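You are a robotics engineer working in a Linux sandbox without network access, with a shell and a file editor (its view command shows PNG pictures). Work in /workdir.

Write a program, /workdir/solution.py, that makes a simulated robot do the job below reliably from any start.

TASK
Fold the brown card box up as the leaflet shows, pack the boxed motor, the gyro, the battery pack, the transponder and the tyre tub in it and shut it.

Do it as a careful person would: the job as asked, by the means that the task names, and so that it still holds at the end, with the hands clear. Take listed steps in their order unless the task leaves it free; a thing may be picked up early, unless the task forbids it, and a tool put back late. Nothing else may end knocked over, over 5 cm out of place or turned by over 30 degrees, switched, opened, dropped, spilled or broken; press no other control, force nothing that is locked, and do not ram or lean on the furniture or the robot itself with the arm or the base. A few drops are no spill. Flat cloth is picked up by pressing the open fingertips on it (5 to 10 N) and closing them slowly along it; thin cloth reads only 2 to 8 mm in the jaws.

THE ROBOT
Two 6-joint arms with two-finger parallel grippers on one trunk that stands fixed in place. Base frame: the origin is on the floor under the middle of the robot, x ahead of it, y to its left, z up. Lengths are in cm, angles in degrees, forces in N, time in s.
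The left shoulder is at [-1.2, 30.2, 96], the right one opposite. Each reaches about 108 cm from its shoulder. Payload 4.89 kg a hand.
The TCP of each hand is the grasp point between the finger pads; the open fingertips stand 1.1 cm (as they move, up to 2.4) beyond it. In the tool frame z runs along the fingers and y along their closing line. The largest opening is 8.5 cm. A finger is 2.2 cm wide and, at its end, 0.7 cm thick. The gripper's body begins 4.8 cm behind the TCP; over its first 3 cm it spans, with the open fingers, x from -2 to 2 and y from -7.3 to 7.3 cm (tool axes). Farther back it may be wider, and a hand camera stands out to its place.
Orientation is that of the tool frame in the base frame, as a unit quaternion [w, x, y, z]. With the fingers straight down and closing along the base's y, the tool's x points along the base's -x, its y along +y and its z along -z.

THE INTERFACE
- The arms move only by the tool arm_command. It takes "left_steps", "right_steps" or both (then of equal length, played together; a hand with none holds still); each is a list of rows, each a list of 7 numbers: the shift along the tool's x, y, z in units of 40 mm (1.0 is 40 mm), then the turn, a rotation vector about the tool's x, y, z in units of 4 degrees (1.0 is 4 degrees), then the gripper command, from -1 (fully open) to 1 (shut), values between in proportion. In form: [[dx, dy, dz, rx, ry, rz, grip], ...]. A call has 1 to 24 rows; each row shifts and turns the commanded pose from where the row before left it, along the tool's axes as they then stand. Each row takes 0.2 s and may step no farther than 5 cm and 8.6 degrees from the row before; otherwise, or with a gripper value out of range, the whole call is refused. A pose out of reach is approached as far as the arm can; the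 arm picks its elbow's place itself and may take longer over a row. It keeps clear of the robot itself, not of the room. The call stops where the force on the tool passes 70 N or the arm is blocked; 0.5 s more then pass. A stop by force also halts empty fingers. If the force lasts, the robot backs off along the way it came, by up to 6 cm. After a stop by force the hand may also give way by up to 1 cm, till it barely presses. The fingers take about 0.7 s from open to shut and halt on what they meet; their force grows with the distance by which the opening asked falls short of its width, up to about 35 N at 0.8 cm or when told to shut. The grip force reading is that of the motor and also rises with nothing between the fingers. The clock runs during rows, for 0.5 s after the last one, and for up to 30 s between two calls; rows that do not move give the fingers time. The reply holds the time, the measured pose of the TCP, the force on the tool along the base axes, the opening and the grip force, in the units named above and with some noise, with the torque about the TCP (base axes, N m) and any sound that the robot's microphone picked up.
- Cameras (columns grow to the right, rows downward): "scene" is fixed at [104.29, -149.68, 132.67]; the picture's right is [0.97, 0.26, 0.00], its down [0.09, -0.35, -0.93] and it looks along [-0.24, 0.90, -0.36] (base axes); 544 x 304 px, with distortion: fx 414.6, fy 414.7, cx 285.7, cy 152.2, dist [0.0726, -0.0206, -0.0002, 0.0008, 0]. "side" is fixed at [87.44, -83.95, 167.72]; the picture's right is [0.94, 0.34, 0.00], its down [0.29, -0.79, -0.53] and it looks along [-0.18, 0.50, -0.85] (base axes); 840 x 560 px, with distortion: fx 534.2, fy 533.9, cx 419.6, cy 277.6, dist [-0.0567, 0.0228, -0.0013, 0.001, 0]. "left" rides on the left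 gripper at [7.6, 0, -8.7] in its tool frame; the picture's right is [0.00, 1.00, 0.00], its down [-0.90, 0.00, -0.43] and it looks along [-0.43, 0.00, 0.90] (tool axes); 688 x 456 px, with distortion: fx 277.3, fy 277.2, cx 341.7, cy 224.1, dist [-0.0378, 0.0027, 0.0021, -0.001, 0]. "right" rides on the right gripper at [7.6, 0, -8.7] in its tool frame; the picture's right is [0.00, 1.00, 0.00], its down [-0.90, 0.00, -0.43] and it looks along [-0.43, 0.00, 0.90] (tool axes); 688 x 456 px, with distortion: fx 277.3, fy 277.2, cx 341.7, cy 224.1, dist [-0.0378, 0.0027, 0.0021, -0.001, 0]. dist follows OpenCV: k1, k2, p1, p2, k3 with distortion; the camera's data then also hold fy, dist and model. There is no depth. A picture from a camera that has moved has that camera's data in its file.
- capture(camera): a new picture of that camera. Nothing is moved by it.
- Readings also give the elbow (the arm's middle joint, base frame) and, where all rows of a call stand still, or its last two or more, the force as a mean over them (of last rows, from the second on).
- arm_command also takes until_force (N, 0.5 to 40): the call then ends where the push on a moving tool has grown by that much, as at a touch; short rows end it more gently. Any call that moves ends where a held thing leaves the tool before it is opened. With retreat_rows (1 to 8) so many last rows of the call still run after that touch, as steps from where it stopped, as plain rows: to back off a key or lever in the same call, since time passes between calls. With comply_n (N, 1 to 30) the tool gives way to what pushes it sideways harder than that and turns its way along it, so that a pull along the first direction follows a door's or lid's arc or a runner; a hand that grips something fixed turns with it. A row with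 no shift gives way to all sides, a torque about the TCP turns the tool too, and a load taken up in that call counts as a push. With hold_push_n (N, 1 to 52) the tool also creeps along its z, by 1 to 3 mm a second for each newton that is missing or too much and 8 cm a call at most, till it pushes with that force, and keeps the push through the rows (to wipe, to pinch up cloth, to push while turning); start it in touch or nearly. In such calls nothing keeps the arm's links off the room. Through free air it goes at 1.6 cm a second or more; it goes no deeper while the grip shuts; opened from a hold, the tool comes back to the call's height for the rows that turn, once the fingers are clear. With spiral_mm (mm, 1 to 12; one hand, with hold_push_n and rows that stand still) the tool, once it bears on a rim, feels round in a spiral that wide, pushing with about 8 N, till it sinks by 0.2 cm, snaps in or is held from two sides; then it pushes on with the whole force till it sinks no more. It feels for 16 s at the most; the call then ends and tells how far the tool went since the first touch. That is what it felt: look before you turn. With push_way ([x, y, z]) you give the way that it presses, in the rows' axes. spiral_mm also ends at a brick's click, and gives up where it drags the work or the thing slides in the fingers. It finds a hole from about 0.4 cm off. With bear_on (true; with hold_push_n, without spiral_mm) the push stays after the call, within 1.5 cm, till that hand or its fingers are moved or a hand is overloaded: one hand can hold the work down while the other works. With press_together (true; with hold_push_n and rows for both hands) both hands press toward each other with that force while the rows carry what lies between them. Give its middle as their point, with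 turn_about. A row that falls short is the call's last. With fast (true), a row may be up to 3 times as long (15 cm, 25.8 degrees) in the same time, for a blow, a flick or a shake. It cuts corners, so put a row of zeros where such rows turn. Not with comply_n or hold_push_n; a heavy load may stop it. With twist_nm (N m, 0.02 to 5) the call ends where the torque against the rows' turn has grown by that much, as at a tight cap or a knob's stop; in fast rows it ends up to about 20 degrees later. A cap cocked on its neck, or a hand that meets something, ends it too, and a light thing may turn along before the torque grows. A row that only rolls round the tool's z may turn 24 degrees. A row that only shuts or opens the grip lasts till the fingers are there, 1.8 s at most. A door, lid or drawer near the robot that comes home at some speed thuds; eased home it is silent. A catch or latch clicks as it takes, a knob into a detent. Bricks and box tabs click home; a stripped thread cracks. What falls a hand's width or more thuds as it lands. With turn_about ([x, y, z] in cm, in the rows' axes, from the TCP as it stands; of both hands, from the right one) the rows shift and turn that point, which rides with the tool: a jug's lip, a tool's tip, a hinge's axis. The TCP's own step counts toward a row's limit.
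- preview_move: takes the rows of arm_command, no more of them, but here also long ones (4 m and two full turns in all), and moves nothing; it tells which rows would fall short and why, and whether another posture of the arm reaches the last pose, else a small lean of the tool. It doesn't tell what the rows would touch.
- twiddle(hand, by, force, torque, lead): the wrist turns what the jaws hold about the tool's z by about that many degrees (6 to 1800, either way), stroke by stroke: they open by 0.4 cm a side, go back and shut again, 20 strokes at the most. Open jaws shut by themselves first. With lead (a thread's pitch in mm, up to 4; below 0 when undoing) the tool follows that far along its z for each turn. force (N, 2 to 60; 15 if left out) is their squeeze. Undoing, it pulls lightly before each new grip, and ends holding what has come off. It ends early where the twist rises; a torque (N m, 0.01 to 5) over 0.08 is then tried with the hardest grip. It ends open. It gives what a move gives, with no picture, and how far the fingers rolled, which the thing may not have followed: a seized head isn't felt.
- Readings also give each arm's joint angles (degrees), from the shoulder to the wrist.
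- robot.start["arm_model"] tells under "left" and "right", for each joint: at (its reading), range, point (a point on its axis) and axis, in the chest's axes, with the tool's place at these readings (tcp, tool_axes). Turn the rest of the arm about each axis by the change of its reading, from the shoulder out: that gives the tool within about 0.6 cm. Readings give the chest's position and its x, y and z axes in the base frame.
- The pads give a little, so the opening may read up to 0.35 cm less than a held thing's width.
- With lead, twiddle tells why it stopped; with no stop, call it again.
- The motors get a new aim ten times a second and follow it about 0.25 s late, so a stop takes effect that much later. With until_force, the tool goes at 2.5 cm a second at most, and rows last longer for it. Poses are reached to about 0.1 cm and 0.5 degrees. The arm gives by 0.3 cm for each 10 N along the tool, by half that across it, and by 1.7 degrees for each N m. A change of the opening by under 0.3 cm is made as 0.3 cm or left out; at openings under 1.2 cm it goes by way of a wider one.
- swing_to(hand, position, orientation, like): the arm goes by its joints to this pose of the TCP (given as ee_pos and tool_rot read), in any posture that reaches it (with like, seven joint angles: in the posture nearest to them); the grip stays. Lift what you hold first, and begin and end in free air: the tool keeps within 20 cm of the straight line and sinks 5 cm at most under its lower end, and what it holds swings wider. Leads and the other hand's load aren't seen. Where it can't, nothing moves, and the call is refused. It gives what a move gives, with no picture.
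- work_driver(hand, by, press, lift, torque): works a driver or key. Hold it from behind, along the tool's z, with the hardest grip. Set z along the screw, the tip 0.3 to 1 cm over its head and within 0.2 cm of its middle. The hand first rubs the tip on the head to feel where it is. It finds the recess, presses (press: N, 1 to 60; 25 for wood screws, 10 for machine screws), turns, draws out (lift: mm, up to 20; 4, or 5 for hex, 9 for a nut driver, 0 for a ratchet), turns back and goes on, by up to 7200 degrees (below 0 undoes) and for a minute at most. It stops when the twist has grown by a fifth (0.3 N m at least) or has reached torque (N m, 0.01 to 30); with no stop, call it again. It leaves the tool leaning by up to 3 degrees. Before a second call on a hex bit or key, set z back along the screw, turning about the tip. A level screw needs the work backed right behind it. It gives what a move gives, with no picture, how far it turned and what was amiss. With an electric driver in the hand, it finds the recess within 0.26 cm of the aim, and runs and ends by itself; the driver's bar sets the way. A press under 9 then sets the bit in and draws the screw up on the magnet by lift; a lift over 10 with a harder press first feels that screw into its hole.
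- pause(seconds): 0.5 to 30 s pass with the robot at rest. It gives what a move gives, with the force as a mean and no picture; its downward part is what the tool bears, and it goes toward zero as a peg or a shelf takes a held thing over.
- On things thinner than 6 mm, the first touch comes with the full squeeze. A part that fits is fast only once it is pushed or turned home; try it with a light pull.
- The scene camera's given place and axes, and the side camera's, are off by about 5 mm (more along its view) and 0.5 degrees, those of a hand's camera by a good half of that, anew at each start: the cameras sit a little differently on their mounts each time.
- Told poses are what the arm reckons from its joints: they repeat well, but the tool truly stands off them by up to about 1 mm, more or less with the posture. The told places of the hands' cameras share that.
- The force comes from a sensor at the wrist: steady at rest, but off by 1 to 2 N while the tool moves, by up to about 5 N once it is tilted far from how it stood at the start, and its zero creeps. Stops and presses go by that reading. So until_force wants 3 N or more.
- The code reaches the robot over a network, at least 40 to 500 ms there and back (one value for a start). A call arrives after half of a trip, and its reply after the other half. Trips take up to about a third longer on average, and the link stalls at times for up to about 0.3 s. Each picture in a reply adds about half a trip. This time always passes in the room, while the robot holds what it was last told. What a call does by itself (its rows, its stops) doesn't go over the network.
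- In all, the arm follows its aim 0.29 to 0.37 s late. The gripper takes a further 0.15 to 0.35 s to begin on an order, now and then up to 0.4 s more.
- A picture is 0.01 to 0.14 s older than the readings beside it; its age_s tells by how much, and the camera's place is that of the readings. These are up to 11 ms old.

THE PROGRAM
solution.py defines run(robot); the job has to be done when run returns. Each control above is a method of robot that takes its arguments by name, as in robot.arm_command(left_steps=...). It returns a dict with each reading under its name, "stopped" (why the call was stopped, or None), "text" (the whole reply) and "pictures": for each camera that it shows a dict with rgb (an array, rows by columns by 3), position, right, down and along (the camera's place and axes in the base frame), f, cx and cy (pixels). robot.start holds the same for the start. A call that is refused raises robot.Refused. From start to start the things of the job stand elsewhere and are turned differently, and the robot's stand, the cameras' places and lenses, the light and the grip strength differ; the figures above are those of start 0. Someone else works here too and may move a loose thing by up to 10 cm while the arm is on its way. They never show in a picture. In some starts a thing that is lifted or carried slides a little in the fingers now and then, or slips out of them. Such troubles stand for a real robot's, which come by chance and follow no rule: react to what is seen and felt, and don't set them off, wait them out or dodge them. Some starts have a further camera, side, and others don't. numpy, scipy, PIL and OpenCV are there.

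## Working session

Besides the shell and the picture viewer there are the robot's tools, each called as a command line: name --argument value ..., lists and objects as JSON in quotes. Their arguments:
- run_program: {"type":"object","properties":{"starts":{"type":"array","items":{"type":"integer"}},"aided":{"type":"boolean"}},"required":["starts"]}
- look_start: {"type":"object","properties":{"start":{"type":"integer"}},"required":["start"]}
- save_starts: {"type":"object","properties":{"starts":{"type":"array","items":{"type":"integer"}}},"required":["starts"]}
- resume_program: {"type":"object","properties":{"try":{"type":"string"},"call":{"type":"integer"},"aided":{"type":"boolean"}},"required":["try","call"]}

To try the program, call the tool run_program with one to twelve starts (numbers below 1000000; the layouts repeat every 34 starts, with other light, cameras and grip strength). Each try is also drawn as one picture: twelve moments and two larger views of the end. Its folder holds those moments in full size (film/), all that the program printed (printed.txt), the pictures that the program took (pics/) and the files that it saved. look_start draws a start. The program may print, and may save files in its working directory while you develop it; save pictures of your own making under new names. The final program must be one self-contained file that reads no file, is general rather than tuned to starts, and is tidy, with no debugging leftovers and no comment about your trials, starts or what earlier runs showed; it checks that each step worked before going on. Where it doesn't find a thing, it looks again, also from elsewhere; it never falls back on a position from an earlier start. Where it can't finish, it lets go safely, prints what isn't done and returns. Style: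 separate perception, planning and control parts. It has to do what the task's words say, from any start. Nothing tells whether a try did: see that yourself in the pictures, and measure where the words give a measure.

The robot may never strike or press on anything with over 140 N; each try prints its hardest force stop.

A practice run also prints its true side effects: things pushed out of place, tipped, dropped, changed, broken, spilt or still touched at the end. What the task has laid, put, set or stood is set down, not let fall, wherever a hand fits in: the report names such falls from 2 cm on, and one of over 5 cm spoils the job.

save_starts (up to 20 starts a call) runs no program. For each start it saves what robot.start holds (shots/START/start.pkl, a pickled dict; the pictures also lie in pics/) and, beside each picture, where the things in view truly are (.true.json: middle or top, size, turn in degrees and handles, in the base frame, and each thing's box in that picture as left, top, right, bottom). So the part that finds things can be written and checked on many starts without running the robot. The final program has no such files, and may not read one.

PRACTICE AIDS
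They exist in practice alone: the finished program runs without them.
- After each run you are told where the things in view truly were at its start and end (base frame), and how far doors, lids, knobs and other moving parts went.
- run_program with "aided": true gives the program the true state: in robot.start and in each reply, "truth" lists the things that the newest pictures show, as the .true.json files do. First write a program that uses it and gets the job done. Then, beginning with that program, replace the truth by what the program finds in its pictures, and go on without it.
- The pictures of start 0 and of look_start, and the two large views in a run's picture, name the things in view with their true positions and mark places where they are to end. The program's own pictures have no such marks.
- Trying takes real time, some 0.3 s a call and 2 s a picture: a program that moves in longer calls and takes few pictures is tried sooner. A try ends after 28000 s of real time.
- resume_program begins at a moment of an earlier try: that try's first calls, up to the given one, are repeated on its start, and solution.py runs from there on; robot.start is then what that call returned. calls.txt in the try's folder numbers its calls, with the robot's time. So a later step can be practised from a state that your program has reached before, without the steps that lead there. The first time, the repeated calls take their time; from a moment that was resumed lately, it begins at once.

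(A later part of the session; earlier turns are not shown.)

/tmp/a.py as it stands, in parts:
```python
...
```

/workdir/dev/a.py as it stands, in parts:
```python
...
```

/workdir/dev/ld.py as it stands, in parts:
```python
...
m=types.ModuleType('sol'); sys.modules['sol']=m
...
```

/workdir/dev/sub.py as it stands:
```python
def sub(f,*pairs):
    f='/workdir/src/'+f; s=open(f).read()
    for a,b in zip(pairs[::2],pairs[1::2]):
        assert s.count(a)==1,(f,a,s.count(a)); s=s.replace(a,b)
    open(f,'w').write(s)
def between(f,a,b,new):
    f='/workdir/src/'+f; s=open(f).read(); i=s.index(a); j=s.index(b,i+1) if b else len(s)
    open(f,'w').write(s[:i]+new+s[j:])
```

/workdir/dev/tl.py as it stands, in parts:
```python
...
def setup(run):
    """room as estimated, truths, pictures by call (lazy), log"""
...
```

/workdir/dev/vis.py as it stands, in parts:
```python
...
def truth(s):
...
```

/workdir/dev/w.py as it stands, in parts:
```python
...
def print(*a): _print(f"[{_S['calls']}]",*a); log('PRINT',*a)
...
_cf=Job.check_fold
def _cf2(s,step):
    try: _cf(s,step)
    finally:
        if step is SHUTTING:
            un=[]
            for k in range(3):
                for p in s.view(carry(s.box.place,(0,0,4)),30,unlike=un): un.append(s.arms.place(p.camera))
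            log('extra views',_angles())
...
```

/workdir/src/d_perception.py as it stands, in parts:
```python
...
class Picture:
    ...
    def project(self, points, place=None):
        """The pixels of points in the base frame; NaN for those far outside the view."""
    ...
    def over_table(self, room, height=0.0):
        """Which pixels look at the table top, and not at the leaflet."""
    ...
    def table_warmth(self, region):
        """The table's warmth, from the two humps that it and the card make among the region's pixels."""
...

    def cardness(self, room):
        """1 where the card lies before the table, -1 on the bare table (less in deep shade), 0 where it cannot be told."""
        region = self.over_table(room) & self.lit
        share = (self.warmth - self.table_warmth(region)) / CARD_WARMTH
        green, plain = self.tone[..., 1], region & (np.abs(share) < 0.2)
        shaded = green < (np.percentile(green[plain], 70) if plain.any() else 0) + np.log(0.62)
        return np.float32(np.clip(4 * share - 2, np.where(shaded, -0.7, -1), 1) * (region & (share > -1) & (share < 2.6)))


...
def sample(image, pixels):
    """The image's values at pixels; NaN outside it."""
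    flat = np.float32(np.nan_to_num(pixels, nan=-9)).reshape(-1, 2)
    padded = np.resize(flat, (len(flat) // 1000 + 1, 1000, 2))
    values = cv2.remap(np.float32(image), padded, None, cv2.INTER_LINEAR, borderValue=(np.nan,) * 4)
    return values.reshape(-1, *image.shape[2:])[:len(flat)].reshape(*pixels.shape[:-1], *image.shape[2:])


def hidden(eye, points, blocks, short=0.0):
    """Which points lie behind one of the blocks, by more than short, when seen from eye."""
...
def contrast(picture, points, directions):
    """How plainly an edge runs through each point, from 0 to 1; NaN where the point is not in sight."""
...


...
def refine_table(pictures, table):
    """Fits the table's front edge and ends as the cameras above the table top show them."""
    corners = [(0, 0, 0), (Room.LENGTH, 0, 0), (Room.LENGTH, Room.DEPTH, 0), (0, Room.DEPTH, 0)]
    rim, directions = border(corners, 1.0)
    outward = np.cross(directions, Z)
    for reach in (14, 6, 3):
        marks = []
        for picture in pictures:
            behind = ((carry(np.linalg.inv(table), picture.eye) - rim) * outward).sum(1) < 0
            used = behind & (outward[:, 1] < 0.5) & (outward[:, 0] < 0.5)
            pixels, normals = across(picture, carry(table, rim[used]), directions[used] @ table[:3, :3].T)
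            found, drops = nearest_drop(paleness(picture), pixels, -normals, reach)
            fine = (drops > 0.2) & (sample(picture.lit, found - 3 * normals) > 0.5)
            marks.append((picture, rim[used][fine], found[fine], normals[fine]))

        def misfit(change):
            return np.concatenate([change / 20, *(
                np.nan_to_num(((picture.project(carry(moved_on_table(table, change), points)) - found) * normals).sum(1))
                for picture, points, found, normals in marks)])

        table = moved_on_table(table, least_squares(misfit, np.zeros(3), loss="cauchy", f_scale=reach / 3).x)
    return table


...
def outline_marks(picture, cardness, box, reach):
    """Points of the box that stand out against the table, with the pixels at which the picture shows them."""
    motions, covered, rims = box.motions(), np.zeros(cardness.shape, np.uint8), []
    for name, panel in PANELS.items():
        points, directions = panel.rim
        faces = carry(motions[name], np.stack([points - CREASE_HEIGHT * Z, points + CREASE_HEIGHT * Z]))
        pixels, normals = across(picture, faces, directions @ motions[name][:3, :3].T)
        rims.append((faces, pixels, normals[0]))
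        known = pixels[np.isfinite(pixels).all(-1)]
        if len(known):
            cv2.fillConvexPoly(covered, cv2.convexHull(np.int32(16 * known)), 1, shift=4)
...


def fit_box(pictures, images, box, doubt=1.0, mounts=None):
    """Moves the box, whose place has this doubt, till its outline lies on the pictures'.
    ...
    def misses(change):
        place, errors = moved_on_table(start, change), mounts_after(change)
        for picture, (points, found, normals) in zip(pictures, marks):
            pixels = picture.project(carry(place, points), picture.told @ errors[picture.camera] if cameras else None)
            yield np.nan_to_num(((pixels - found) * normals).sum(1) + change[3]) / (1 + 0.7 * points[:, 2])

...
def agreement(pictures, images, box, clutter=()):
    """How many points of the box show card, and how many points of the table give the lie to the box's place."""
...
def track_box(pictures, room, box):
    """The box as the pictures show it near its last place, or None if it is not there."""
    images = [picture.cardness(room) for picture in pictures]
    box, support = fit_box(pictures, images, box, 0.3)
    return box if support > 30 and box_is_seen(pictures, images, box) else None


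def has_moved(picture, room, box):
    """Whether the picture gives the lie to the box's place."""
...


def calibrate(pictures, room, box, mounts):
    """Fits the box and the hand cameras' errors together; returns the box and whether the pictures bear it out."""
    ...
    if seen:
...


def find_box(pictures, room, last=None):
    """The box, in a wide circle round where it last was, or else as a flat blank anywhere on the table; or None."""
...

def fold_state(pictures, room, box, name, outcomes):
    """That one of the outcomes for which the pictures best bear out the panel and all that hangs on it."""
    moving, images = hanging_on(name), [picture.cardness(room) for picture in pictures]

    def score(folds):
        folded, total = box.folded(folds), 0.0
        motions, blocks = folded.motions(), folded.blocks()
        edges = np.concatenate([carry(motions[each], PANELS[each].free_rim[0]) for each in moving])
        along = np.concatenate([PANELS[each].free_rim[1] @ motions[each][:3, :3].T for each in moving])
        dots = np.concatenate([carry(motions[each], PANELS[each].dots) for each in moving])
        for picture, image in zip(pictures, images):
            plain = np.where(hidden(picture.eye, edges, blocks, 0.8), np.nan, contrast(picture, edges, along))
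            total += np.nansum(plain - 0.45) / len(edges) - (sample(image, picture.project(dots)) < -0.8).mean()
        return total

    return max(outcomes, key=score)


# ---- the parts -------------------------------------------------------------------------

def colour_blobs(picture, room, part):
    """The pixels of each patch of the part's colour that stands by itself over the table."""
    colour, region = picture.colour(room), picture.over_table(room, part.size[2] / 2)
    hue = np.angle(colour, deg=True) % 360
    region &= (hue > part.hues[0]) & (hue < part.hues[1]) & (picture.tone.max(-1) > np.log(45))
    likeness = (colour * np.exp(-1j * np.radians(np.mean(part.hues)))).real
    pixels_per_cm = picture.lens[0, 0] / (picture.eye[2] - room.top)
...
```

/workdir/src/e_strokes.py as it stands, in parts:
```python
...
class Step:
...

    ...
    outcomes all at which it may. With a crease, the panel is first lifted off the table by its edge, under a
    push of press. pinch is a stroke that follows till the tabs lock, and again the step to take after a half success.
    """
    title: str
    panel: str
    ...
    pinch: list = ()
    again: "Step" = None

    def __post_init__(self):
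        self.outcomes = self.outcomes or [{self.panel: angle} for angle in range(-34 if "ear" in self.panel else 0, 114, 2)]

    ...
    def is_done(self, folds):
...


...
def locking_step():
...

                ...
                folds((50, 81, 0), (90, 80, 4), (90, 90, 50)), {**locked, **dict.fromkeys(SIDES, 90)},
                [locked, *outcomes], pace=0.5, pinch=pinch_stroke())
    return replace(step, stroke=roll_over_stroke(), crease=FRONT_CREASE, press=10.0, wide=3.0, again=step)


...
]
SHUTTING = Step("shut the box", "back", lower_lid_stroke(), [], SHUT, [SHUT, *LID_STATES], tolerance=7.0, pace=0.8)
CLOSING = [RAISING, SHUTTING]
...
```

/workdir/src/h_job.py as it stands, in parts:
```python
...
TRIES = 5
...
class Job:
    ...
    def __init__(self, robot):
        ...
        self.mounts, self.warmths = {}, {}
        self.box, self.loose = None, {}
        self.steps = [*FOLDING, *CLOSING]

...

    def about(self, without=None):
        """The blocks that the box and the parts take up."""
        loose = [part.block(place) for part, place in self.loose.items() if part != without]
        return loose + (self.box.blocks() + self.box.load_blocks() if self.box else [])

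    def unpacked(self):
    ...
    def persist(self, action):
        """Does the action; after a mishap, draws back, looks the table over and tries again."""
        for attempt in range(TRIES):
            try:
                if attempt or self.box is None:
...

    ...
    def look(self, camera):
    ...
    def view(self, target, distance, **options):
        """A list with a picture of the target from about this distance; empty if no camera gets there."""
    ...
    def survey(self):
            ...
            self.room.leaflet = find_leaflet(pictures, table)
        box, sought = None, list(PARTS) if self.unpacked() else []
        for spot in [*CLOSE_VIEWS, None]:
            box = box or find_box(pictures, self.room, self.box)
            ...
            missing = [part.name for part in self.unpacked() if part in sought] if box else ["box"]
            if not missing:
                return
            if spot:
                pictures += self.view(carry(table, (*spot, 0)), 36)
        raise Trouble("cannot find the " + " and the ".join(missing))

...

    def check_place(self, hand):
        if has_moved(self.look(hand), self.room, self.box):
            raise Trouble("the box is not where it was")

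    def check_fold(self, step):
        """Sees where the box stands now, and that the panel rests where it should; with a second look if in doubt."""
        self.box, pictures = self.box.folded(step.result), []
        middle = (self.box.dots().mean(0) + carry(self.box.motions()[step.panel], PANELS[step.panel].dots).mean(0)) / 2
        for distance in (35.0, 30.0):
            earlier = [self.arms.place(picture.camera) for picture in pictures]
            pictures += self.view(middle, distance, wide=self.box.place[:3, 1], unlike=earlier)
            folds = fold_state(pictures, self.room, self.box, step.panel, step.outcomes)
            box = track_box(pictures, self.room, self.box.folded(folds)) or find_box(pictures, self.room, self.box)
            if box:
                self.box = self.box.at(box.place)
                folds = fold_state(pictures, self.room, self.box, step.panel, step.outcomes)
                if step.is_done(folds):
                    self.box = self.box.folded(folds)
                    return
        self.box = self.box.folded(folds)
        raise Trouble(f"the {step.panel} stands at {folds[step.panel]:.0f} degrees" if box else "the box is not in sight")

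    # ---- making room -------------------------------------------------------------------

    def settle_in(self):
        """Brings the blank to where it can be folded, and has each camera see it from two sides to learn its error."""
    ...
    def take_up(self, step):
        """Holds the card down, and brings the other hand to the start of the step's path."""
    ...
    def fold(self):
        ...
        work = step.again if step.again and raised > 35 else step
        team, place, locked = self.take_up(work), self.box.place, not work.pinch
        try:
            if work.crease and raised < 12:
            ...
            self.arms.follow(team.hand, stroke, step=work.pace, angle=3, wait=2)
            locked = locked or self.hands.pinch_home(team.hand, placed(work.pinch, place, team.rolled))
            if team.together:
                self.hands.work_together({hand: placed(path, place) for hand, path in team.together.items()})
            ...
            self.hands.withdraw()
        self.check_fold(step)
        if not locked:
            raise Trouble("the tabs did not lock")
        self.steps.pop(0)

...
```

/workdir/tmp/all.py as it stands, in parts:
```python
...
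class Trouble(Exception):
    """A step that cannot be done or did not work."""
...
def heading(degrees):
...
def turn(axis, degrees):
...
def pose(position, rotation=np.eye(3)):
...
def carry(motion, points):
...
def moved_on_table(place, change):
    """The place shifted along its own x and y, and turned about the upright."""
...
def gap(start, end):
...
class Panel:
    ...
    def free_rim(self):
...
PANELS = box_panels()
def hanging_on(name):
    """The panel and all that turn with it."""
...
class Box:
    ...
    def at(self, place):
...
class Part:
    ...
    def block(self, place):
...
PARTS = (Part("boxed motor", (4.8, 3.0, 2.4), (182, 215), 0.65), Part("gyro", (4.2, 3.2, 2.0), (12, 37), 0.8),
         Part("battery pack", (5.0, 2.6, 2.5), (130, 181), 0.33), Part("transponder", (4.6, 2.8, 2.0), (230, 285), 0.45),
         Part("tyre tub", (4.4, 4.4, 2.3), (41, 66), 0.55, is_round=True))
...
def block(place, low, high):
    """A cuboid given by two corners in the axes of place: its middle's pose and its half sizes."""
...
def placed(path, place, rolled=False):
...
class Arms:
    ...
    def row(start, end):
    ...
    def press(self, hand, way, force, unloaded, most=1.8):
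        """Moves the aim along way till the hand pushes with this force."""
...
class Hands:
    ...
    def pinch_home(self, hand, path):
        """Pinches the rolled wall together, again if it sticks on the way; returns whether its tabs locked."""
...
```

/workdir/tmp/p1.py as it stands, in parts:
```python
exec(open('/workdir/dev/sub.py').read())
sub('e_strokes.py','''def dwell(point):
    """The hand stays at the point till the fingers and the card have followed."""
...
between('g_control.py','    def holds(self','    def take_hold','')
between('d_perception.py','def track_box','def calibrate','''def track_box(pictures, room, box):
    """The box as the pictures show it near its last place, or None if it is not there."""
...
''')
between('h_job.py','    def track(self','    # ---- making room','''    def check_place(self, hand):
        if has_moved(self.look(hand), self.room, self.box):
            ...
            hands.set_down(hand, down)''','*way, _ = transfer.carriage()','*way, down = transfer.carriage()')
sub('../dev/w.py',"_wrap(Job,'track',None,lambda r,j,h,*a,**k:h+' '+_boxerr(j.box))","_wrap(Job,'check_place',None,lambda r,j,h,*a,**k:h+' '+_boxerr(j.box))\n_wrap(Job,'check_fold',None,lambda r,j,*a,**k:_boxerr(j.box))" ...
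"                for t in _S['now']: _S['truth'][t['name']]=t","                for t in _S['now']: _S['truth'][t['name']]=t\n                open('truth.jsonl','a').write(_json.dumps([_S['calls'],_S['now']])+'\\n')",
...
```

View /workdir/tmp/m.png

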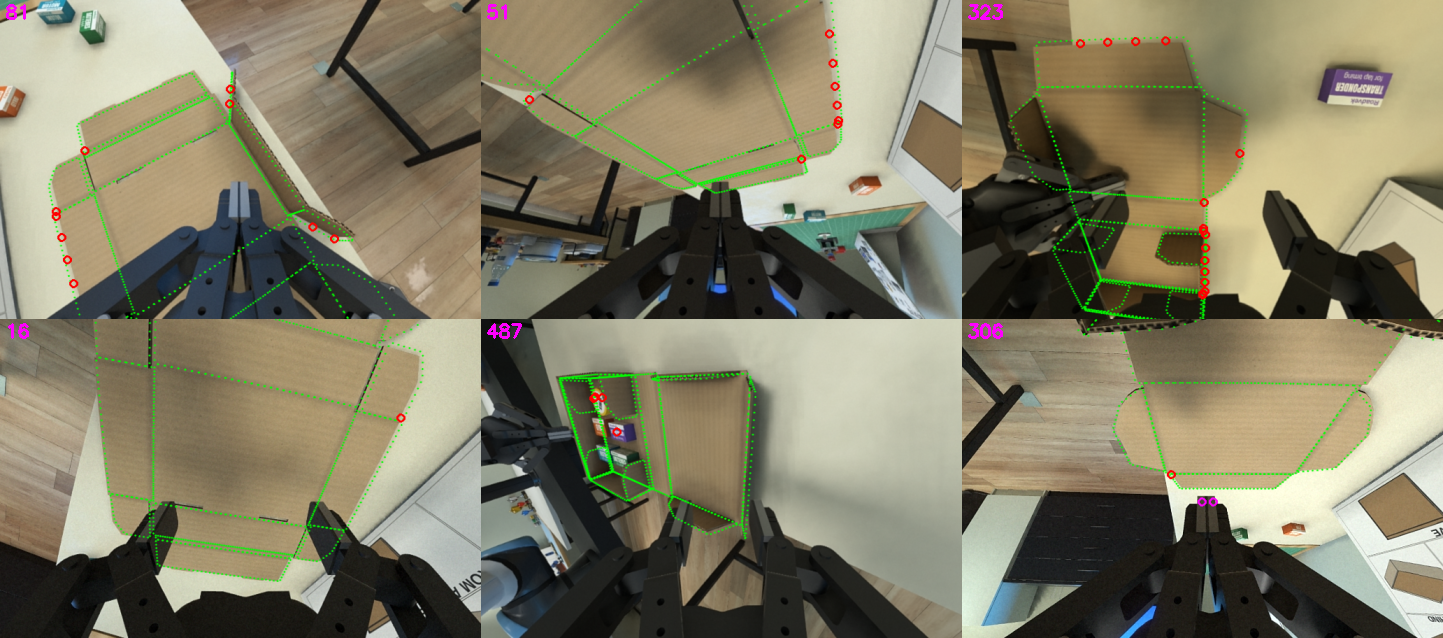

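```bash
cd /workdir/dev; python - <<'E'
exec(open('/workdir/dev/sub.py').read())
between('d_perception.py','def has_moved','def calibrate','''def has_moved(picture, room, box, clutter):
    """Whether the picture gives the lie to the box's place; clutter holds the blocks of the things about it."""
    images = [picture.cardness(room)]
    fitted, support = fit_box([picture], images, box)
    right, wrong = agreement([picture], images, fitted if support > 30 else box, clutter)
    return wrong > 5 + 0.03 * right or (support > 30 and gap(fitted.place, box.place)[0] > 1.3)


''')
sub('d_perception.py','''    """Points of the box that stand out against the table, with the pixels at which the picture shows them."""
    motions, covered, rims = box.motions(), np.zeros(cardness.shape, np.uint8), []
''','''    """Points of the box that stand out against the table, their pixels, the ways out there, and their slack."""
    motions, covered, rims, slack = box.motions(), np.zeros(cardness.shape, np.uint8), [], []
''','''        rims.append((faces, pixels, normals[0]))
''','''        rims.append((faces, pixels, normals[0]))
        slack += list(1 + (faces[0, :, 2] - box.place[2, 3]) * (0.1 if box.is_locked and name not in hanging_on("back") else 0.7))
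''','found[fine], normals[fine]\n\n\ndef fit_box','found[fine], normals[fine], np.array(slack)[fine]\n\n\ndef fit_box',
'for picture, (points, found, normals) in zip(pictures, marks):\n            pixels','for picture, (points, found, normals, slack) in zip(pictures, marks):\n            pixels',
' + change[3]) / (1 + 0.7 * points[:, 2])',' + change[3]) / slack')
between('d_perception.py','def fold_state','# ---- the parts','''def fold_state(pictures, room, box, name, outcomes):
    """That one of the outcomes for which the pictures best bear out the panel and all that hangs on it.

    Its edges should show, it should not lie where the table is seen, and it should not hide packed parts that are seen.
    """
    moving, images = hanging_on(name), [picture.cardness(room) for picture in pictures]
    tops = np.reshape([carry(box.place @ place, 0.7 * part.waist + 0.6 * part.size[2] * Z)[::2][:8]
                       for part, place in box.load.items()], (-1, 3))
    shown = [tops[(sample(picture.cool(room), picture.project(tops)) > 0.5)] for picture in pictures]

    def score(folds):
        folded, total = box.folded(folds), 0.0
        motions, blocks = folded.motions(), folded.blocks()
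        edges = np.concatenate([carry(motions[each], PANELS[each].free_rim[0]) for each in moving])
        along = np.concatenate([PANELS[each].free_rim[1] @ motions[each][:3, :3].T for each in moving])
        dots = np.concatenate([carry(motions[each], PANELS[each].dots) for each in moving])
        for picture, image, points in zip(pictures, images, shown):
            plain = np.where(hidden(picture.eye, edges, blocks, 0.8), np.nan, contrast(picture, edges, along))
            total += np.nansum(plain - 0.45) / len(edges) - (sample(image, picture.project(dots)) < -0.8).mean()
            total -= hidden(picture.eye, points, blocks).sum() / 25
        return total

    return max(outcomes, key=score)


''')
sub('d_perception.py','''    def cardness(self, room):''','''    def cool(self, room):
        """Which pixels are too cool in colour to be card."""
        return self.lit & (self.warmth < self.table_warmth(self.over_table(room)) + 0.05)

    def cardness(self, room):''')
sub('d_perception.py','''    flat = np.float32(np.nan_to_num(pixels, nan=-9)).reshape(-1, 2)
''','''    flat = np.float32(np.nan_to_num(pixels, nan=-9)).reshape(-1, 2)
''')
sub('h_job.py','has_moved(self.look(hand), self.room, self.box)','has_moved(self.look(hand), self.room, self.box, self.loose_blocks())',
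'''    def about(self, without=None):
        """The blocks that the box and the parts take up."""
        loose = [part.block(place) for part, place in self.loose.items() if part != without]
        return loose + (''','''    def loose_blocks(self, without=None):
        return [part.block(place) for part, place in self.loose.items() if part != without]

    def about(self, without=None):
        """The blocks that the box and the parts take up."""
        return self.loose_blocks(without) + (''')
E
cat > b.py <<'E'
from tl import *
rng=np.random.default_rng(0); R=[]
for run in sys.argv[1:]:
    room,T,C,P,log=setup(run)
    parts={}
    for l in open(f'/workdir/runs/{run}/truth.jsonl'):
        n,TT=json.loads(l)
        for t in TT:
            for p in PARTS:
                if t['name']==p.name: parts[p]=pose([*t['centre'][:2],74],turn(Z,t['yaw']))
        if not re.search(rf'\[{n} \d+s\] check_place',log): continue
        p=P(n); im=[p.cardness(room)]; cl=[q.block(M) for q,M in parts.items()]; row=[]
        for d in(.45,2,4,8):
            b=T[n].at(moved_on_table(T[n].place,(*(d*heading(rng.uniform(0,360)))[:2],rng.normal()*d)))
            f,s=m.fit_box([p],im,b); r,w=m.agreement([p],im,f if s>30 else b,cl); row.append((r,w,s,gap(f.place,b.place)[0]))
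        R.append(row)
        if row[0][1]>2 or row[0][3]>.9: print(run,n,np.array(row[0]))
R=np.array(R)
for a,b in((3,.02),(5,.03),(8,.05)):
    al=(R[...,1]>a+b*R[...,0])|((R[...,2]>30)&(R[...,3]>1.3)); print(a,b,al.mean(0),len(R))
E
python b.py 060_start0 060_start3 060_start15 060_start25 > ../tmp/b.txt & python a.py; wait; cat ../tmp/b.txt
```

```text
060 515 right lean 14 (46, 26) (48, 24) [0.02 0.12 0.33] (46, 26) [80, 0]
060 518 right lean 16 (46, 26) (50, 22) [0.02 0.09 0.31] (50, 22) [81, 0]
060 520 right lean 14 (46, 26) (50, 22) [0.06 0.1  0.31] (46, 26) [114, 0]
060 522 right lean 33 (46, 26) (54, 14) [-0.01  0.14  0.25] (50, 18) [51, 0]
060 524 right lean 59 (46, 26) (46, 28) [0.04 0.12 0.31] (44, 30) [72, 0]
060 527 left lean 14 (46, 26) (50, 22) [-0.08  0.24  0.53] (44, 30) [107, 0]
060 529 right lean 7 (46, 26) (48, 26) [0.21 0.88 0.25] (48, 28) [88, 0]
060 533 right lean 50 (46, 26) (44, 36) None None [55, 0]
060 535 left lean 14 (46, 26) (50, 22) [-0.08  0.23  0.52] (48, 24) [115, 0]
060 539 right lean 8 (46, 26) (50, 22) [0.13 0.18 0.45] (50, 22) [78, 0]
060 543 right lean 51 (46, 26) (46, 36) None None [50, 0]
060 550 left lean 54 (46, 26) (50, 22) None None [7, 0]
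060 557 right lean 14 (46, 26) (50, 20) [-0.05  0.3   0.43] (46, 26) [112, 0]
060 559 right lean 1 (46, 26) (46, 26) [0.05 0.2  0.45] (44, 26) [76, 0]
060 563 right lean 51 (46, 26) (44, 38) None None [48, 0]
060 569 left lean 54 (46, 26) (48, 24) None None [24, 0]
060 576 right lean 14 (45, 25) (50, 20) [-0.03  0.29  0.41] (44, 28) [113, 0]
060 578 right lean 1 (45, 25) (50, 22) [0.1  0.14 0.47] (54, 16) [74, 0]
060 582 right lean 51 (45, 25) (46, 36) None None [56, 0]
060 589 left lean 55 (45, 25) (48, 24) None None [8, 0]
060 519 right lean 14 (86, 77) (87, 74) [0.17 0.02 0.54] (87, 74) [161, 0]
060 522 left lean 1 (86, 77) (87, 76) [0.19 0.15 0.36] (87, 76) [143, 0]
060 525 right lean 14 (86, 77) (87, 76) [0.16 0.03 0.52] (87, 74) [150, 0]
060 529 left lean 33 (86, 77) (87, 76) [0.13 0.24 0.34] (87, 76) [129, 0]
060 531 left lean 38 (86, 77) (87, 76) [0.17 0.15 0.5 ] (87, 76) [144, 0]
060 533 right lean 14 (86, 77) (87, 76) [0.13 0.1  0.53] (87, 76) [127, 0]
060 535 right lean 28 (86, 77) (87, 70) [0.13 0.16 0.53] (87, 70) [64, 0]
060 538 left lean 50 (86, 77) (87, 76) [0.12 0.06 0.51] (87, 76) [139, 0]
060 546 right lean 54 (86, 77) (87, 74) [ 0.01 -0.2   0.62] (87, 74) [120, 0]
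060 560 right lean 14 (50, 45) (54, 40) [0.11 0.02 0.46] (50, 44) [100, 0]
060 562 left lean 1 (50, 45) (52, 42) [0.09 0.14 0.42] (48, 46) [68, 0]
060 565 right lean 14 (50, 45) (54, 40) [0.08 0.05 0.48] (50, 44) [85, 0]
060 569 right lean 18 (50, 45) (44, 52) None None [62, 0]
060 572 right lean 19 (50, 45) (54, 40) [0.   0.11 0.52] (50, 44) [71, 0]
060 574 right lean 14 (50, 45) (52, 42) [0.06 0.08 0.5 ] (48, 46) [101, 0]
060 576 right lean 28 (50, 45) (52, 40) [0.12 0.38 0.47] (52, 42) [59, 0]
060 578 right lean 21 (50, 45) (88, 94) None None [0, 0]
060 581 right lean 14 (50, 45) (87, 76) None None [46, 0]
060 584 right lean 14 (50, 45) (44, 20) None None [0, 0]
060 586 right lean 14 (50, 45) (12, 0) None None [43, 0]
060 588 right lean 14 (50, 45) (44, 34) [ 0.03 -0.02  0.52] (52, 22) [51, 0]
060 590 right lean 14 (50, 45) (44, 52) [0.02 0.09 0.49] (46, 48) [117, 0]
065 519 right lean 14 (88, 94) (87, 86) [ 0.22 -0.06  0.45] (87, 92) [141, 0]
065 521 right lean 14 (88, 94) (87, 86) [ 0.28 -0.06  0.49] (87, 88) [147, 0]
065 523 left lean 33 (88, 94) (88, 94) [0.09 0.19 0.36] (88, 94) [142, 0]
065 527 right lean 31 (88, 94) (88, 94) [0.19 0.15 0.51] (88, 94) [115, 0]
0.4925262928009033
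060_start0 59 [175.     2.    67.     1.05]
3 0.02 [0.   0.93 0.91 0.96] 134
5 0.03 [0.   0.91 0.84 0.94] 134
8 0.05 [0.   0.9  0.77 0.9 ] 134
```

```bash
cd /workdir/dev; python - <<'E'
exec(open('/workdir/dev/sub.py').read())
sub('d_perception.py','wrong > 5 + 0.03 * right','wrong > 4 + 0.025 * right','fit_box(pictures, images, box, 0.3)','fit_box(pictures, images, box, 0.5)')
sub('e_strokes.py','''                [locked, *outcomes], pace=0.5''','''                outcomes, pace=0.5''','''    push of press. pinch is a stroke that follows till the tabs lock, and again the step to take after a half success.
''','''    push of press. pinch is a stroke that follows till the tabs lock, and again the step to take after a half success.
    looks is how many pictures it takes to be sure of the result.
''','''    again: "Step" = None
''','''    again: "Step" = None
    looks: int = 1
''','tolerance=7.0, pace=0.8)','tolerance=7.5, pace=0.8, looks=2)')
between('h_job.py','    def check_place','    # ---- making room','''    def check_place(self, hand):
        """A glance from where the hand is; it is overruled once two surveys running have found the box in its place."""
        if self.confirmations < 2 and has_moved(self.look(hand), self.room, self.box, self.loose_blocks()):
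            raise Trouble("the box is not where it was")

    def check_fold(self, step, outcomes):
        """Sees where the box stands now, and that the panel rests where it should; with more looks if in doubt."""
        self.box, pictures = self.box.folded(step.result), []
        middle = (self.box.dots().mean(0) + carry(self.box.motions()[step.panel], PANELS[step.panel].dots).mean(0)) / 2
        for looks, distance in enumerate((35.0, 30.0, 32.0)[:step.looks + 1], 1):
            earlier = [picture.told @ CAMERA_TO_TOOL for picture in pictures]
            pictures += self.view(middle, distance, wide=self.box.place[:3, 1], unlike=earlier)
            seen = self.box.folded(fold_state(pictures, self.room, self.box, step.panel, outcomes))
            box = track_box(pictures, self.room, seen) or find_box(pictures, self.room, seen) or find_box(
                pictures, self.room, self.box)
            if box:
                self.box = self.box.at(box.place)
                seen = self.box.folded(fold_state(pictures, self.room, self.box, step.panel, outcomes))
                if step.is_done(seen.folds) and looks >= step.looks:
                    self.box = seen
                    return
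        self.box = seen
        raise Trouble(f"the card has not stayed as it should on trying to {step.title}" if box else "the box is not in sight")

''')
sub('h_job.py','earlier = [picture.told @ CAMERA_TO_TOOL for picture in pictures]\n            pictures += self.view(middle, distance, wide=self.box.place[:3, 1], unlike=earlier)\n',
'''for picture in self.view(middle, distance, wide=self.box.place[:3, 1], unlike=stands):
                pictures.append(picture)
                stands.append(self.arms.place(picture.camera))
''','self.box, pictures = self.box.folded(step.result), []','self.box, pictures, stands = self.box.folded(step.result), [], []',
'''        self.box, self.loose = None, {}
''','''        self.box, self.loose, self.confirmations = None, {}, 0
''','''        for attempt in range(TRIES):
''','''        self.confirmations = 0
        for attempt in range(TRIES):
''','''        box, sought = None, list(PARTS) if self.unpacked() else []
''','''        last, box, sought = self.box, None, list(PARTS) if self.unpacked() else []
''','''            if not missing:
                return
''','''            if not missing:
                self.confirmations = self.confirmations + 1 if last and gap(last.place, box.place)[0] < 0.8 else 0
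                return
''','''        team, place, locked = self.take_up(work), self.box.place, not work.pinch
''','''        team, place, outcomes = self.take_up(work), self.box.place, step.outcomes
''','''            locked = locked or self.hands.pinch_home(team.hand, placed(work.pinch, place, team.rolled))
''','''            if work.pinch and self.hands.pinch_home(team.hand, placed(work.pinch, place, team.rolled)):
                outcomes = [step.result]
''','''        self.check_fold(step)
        if not locked:
            raise Trouble("the tabs did not lock")
''','''        self.check_fold(step, outcomes)
''')
sub('../dev/w.py','def _cf2(s,step):\n    try: _cf(s,step)','def _cf2(s,step,o):\n    try: _cf(s,step,o)','for k in range(3):','for k in range(1):')
E
cat fake.py both.sh; tail -50 ../tmp/f2.txt | cut -c1-200; cat layouts.py | head -30
```

```text
import sys,pickle,time,os; os.environ.setdefault('OMP_NUM_THREADS','1'); os.environ.setdefault('OPENBLAS_NUM_THREADS','1')
exec(open('/workdir/dev/ld.py').read())
class Fake:
    class Refused(Exception): pass
    def __init__(s,start):
        s.start=pickle.load(open(f'/workdir/shots/{start}/start.pkl','rb')); s.t=0; s.calls=0; s.pics=0; s.room=trueroom(start); t=truth(start)
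        s.T={h:pose(s.start[h+'_ee_pos'],Rotation.from_quat(np.roll(s.start[h+'_tool_rot'],-1)).as_matrix()) for h in HANDS}
        s.w={h:8.5 for h in HANDS}; P=lambda n:pose([*t[n]['centre'][:2],74],turn(Z,t[n]['yaw']))
        s.box=P('brown card box'); s.parts={p:P(p.name) for p in PARTS}; s.held={}; s.extra={h:np.zeros(3) for h in HANDS}; s.thick=0; s.sliding=None; s.log=[]
    def tip(s,h): return carry(s.T[h],tip_length(s.w[h])*Z)
    def rep(s,stopped=None):
        r=dict(stopped=stopped,text='',clock=s.t)
        for h,T in s.T.items():
            q=joints_for(h,[T],slack=12)[0]; assert not np.isnan(q).any(),(h,T)
            r.update({h+'_ee_pos':T[:3,3].copy(),h+'_tool_rot':np.roll(Rotation.from_matrix(T[:3,:3]).as_quat(),1),h+'_width':s.held[h][2] if h in s.held else s.w[h],
              h+'_force':[0,0,0],h+'_joint angles':[*q[:2],0,*q[2:]],h+'_grasp_force':0})
        return r
    def arm_command(s,left_steps=None,right_steps=None,until_force=None,**kw):
        s.calls+=1
        for h,rows in(('left',left_steps),('right',right_steps)):
            if not rows: continue
            assert len(rows)<=24
            for r in rows:
                r=np.array(r); assert np.linalg.norm(r[:3])*4<=5 and np.linalg.norm(r[3:6])*4<=8.6,r
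                if until_force==4 and r is not None and s.held.get(h,[0])[0] and (s.T[h]@s.held[h][1])[2,3]<74.2: break
                s.T[h]=s.T[h]@pose(r[:3]*4,Rotation.from_rotvec(np.radians(r[3:6]*4)).as_matrix()); s.w[h]=(1-r[6])*4.25
                if h in s.held and s.w[h]>.5:
                    p,M,_=s.held.pop(h)
                    if p: Q=s.T[h]@M; s.parts[p]=pose([*Q[:2,3],74],turn(Z,bearing(Q[:3,0])))
                elif h not in s.held and s.w[h]<.1:
                    for p,Q in s.parts.items():
                        if np.linalg.norm(s.tip(h)-Q[:3,3]-Z)<2.2: s.held[h]=(p,np.linalg.inv(s.T[h])@Q,3.)
                    b=carry(np.linalg.inv(s.box),s.tip(h))
                    if np.linalg.norm(b[:2]-(0,-7.3))<.9 and b[2]<3.2: s.held[h]=(None,None,.93)
            n=len(rows)
        s.t+=.2*n+.8
        return s.rep("force" if until_force and until_force<6 else None)
    def capture(s,camera): s.pics+=1; return dict(text='',pictures={camera:None})
def fake_run(start,mode=""):
    f=Fake(start); saved=dict(m.__dict__); J=m.Job; H=m.Hands; keep=(J.slide,J.carry_out,J.take_up,H.lift_edge,m.Arms.press); log=f.log
    class Pic:
        def __init__(s,c,*a): s.camera=c
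    m.Picture=Pic; m.find_room=lambda p:f.room; m.find_leaflet=lambda *a:f.room.leaflet
    m.find_box=lambda p,r,last=None:(last.at(f.box) if last else Box(f.box)) if p else None; m.track_box=lambda p,r,b:b.at(f.box); m.has_moved=lambda *a:False; m.calibrate=lambda p,r,b,mo:(log.append(f'cal{len(p)}') or b,True)
    m.find_part=lambda p,r,part,l=0:(shifted(f.parts[part],l*Z),.1); m.fold_state=lambda p,r,b,n,o:{k:b.folds[k] for k in o[0]}
    H.lift_edge=lambda s,h,c,place,r,p:place; m.Arms.press=lambda *a,**k:True
    def slide(s,sl):
        a,b=sl.path[1].place,sl.path[-2].place; M=b@np.linalg.inv(a); old=f.box
        new=M@f.box if s.box.is_locked else pose(f.box[:3,3]+.74*(b-a)[:3,3],turn(Z,.38*bearing(M[:3,0]))@f.box[:3,:3])
        def fb(p,r,last=None): f.box=new; return last.at(new) if p else None
        m.find_box=fb; keep[0](s,sl); r=rel(f.room.table,new); log.append(f'S{sl.hand[0]}{r[0]:.0f},{r[1]:.0f},{wrapped(r[2]-90):.0f}')
    def move_part(s,t):
        into_box=t.goal[2,3]>74.1
        r=rel(f.room.table,t.goal); lean=np.degrees(np.arccos(-t.grasp.place[2,2]))
        log.append(f"{t.part.name[:3]}{t.hand[0].upper()}{lean:.0f}h{t.height:.0f}"+('@%.0f,%.0f,%.0f'%tuple(rel(f.box,t.goal)*(1,1,1/90)) if into_box else f'>{r[0]:.0f},{r[1]:.0f}')); keep[1](s,t)
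    def take_up(s,st):
        t=keep[2](s,st); log.append(t.hand[0]+'%.0f'%(np.degrees(np.arccos(min(1,-t.hold.place[2,2])))/10)); return t
    J.slide,J.carry_out,J.take_up=slide,move_part,take_up
    m.print=lambda t:log.append('['+t[:90]+']') if 'folded, p' not in t else log.append('OK')
    t=time.time(); pn,ini,si=J.pack_next,J.__init__,J.settle_in; fn=f'/workdir/tmp/pk{start}.pkl'
    if mode=='save':
        def pack_next(s):
            pickle.dump((f.T,f.w,f.box,{p.name:q for p,q in f.parts.items()},s.box.folds),open(fn,'wb')); raise SystemExit
        J.pack_next=pack_next
    if mode=='load':
        f.T,f.w,f.box,parts,folds=pickle.load(open(fn,'rb')); f.parts={p:parts[p.name] for p in PARTS}; f.start.update(f.rep())
        def init(s,r): ini(s,r); s.box=Box(f.box,folds); s.loose=dict(f.parts); s.steps=list(m.CLOSING)
        J.__init__=init; J.settle_in=lambda s:None
    try: m.run(f)
    except SystemExit: pass
    finally:
        J.pack_next,J.__init__,J.settle_in=pn,ini,si; log[:]=[x for i,x in enumerate(log) if x not in log[max(0,i-2):i] or len(x)<4]
        J.slide,J.carry_out,J.take_up,H.lift_edge,m.Arms.press=keep; m.__dict__.update(saved)
        print(start,' '.join(log),f'| sim {f.t:.0f} calls {f.calls} pics {f.pics} cpu {time.time()-t:.0f}',flush=True)
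if __name__=='__main__':
    for a in eval(sys.argv[1]): fake_run(a,*sys.argv[2:])
#!/bin/bash
# dev/both.sh "[layouts]" [save|load]
cd /workdir; python dev/fake.py "list($1)[::2]" $2 > tmp/f0.txt 2>&1 & python dev/fake.py "list($1)[1::2]" $2 > tmp/f1.txt 2>&1; wait
cat tmp/f0.txt tmp/f1.txt | sort -n | sed 's/Mishap: //g; s/cal4 //g' | cut -c1-${W:-220}
26 cal4 Sl54,15,9 Sl54,14,9 cal4 l4 Sl53,9,9 Sl52,8,9 l4 l4 l0 r0 l2 l3 tyrR0h5>7,25 Sl42,12,22 Sl39,13,24 Sl38,13,24 l3 r3 r4 r4 traR30h8@4,3,-1 boxL30h8@-1,3,1 gyrL44h5>59,21 gyrL0h8@-1,-2,-1 tyrR0h
28 cal4 traR0h5>9,29 tyrR0h5>7,21 Sl43,15,14 Sl39,14,23 Sr38,14,25 cal4 r3 l4 r0 [Mishap: the hands have no room to turn the right front ear in.] [Stopped: no success in 5 tries. Not done: turn the ri
import sys; sys.path.insert(0,'/workdir/dev')
from vis import *
ITEMS=['boxed motor','gyro','battery pack','transponder','tyre tub']
def layout(s):
    t=truth(s); lf=t['card box leaflet']; stand=-lf['yaw']; stand=45 if abs(stand-45)<10 else round(stand)
    return t,lf
if __name__=='__main__':
  for s in range(34):
    t=truth(s); lf=t.get('card box leaflet'); b=t['brown card box']
    a=np.radians(lf['yaw']); ex=np.array([np.cos(a),np.sin(a)]); ey=np.array([-ex[1],ex[0]])
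    uv=lambda n:(np.array(t[n]['centre'][:2])@ex,np.array(t[n]['centre'][:2])@ey)
    fe=uv('card box leaflet')[1]-42.5
    st=pickle.load(open(f'/workdir/shots/{s}/start.pkl','rb'))
    print(s,f"yaw{lf['yaw']:.0f} edge{fe:.1f} leafu{uv('card box leaflet')[0]:.0f}",'side' if 'side' in st['pictures'] else '    ',f"blank {uv('brown card box')[0]:.0f},{uv('brown card box')[1]-fe:.0f},{(b['yaw']-lf['yaw']-90+180)%360-180:.0f} |",
      ' '.join(f"{uv(n)[0]:.0f},{uv(n)[1]-fe:.0f}" if n in t else '?' for n in ITEMS),'| scene',np.round(st['pictures']['scene']['position']))
```

```bash
cd /workdir; ls; wc -l src/*; cat dev/mk.sh dev/both.sh
```

```text
dev
pics
runs
shots
solution.py
src
start0
tmp
   114 src/a_geometry.py
   170 src/b_box.py
   217 src/c_arm.py
   422 src/d_perception.py
   281 src/e_strokes.py
   244 src/f_planning.py
   244 src/f_planning_places.py
   288 src/g_control.py
   309 src/h_job.py
  2289 total
#!/bin/bash
cd /workdir; python - "$@" <<'P'
import sys,glob
open('solution.py','w').write('\n\n'.join(open(f).read() for f in sorted(glob.glob('src/*.py'))+sys.argv[1:]))
P
#!/bin/bash
# dev/both.sh "[layouts]" [save|load]
cd /workdir; python dev/fake.py "list($1)[::2]" $2 > tmp/f0.txt 2>&1 & python dev/fake.py "list($1)[1::2]" $2 > tmp/f1.txt 2>&1; wait
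cat tmp/f0.txt tmp/f1.txt | sort -n | sed 's/Mishap: //g; s/cal4 //g' | cut -c1-${W:-220}
```

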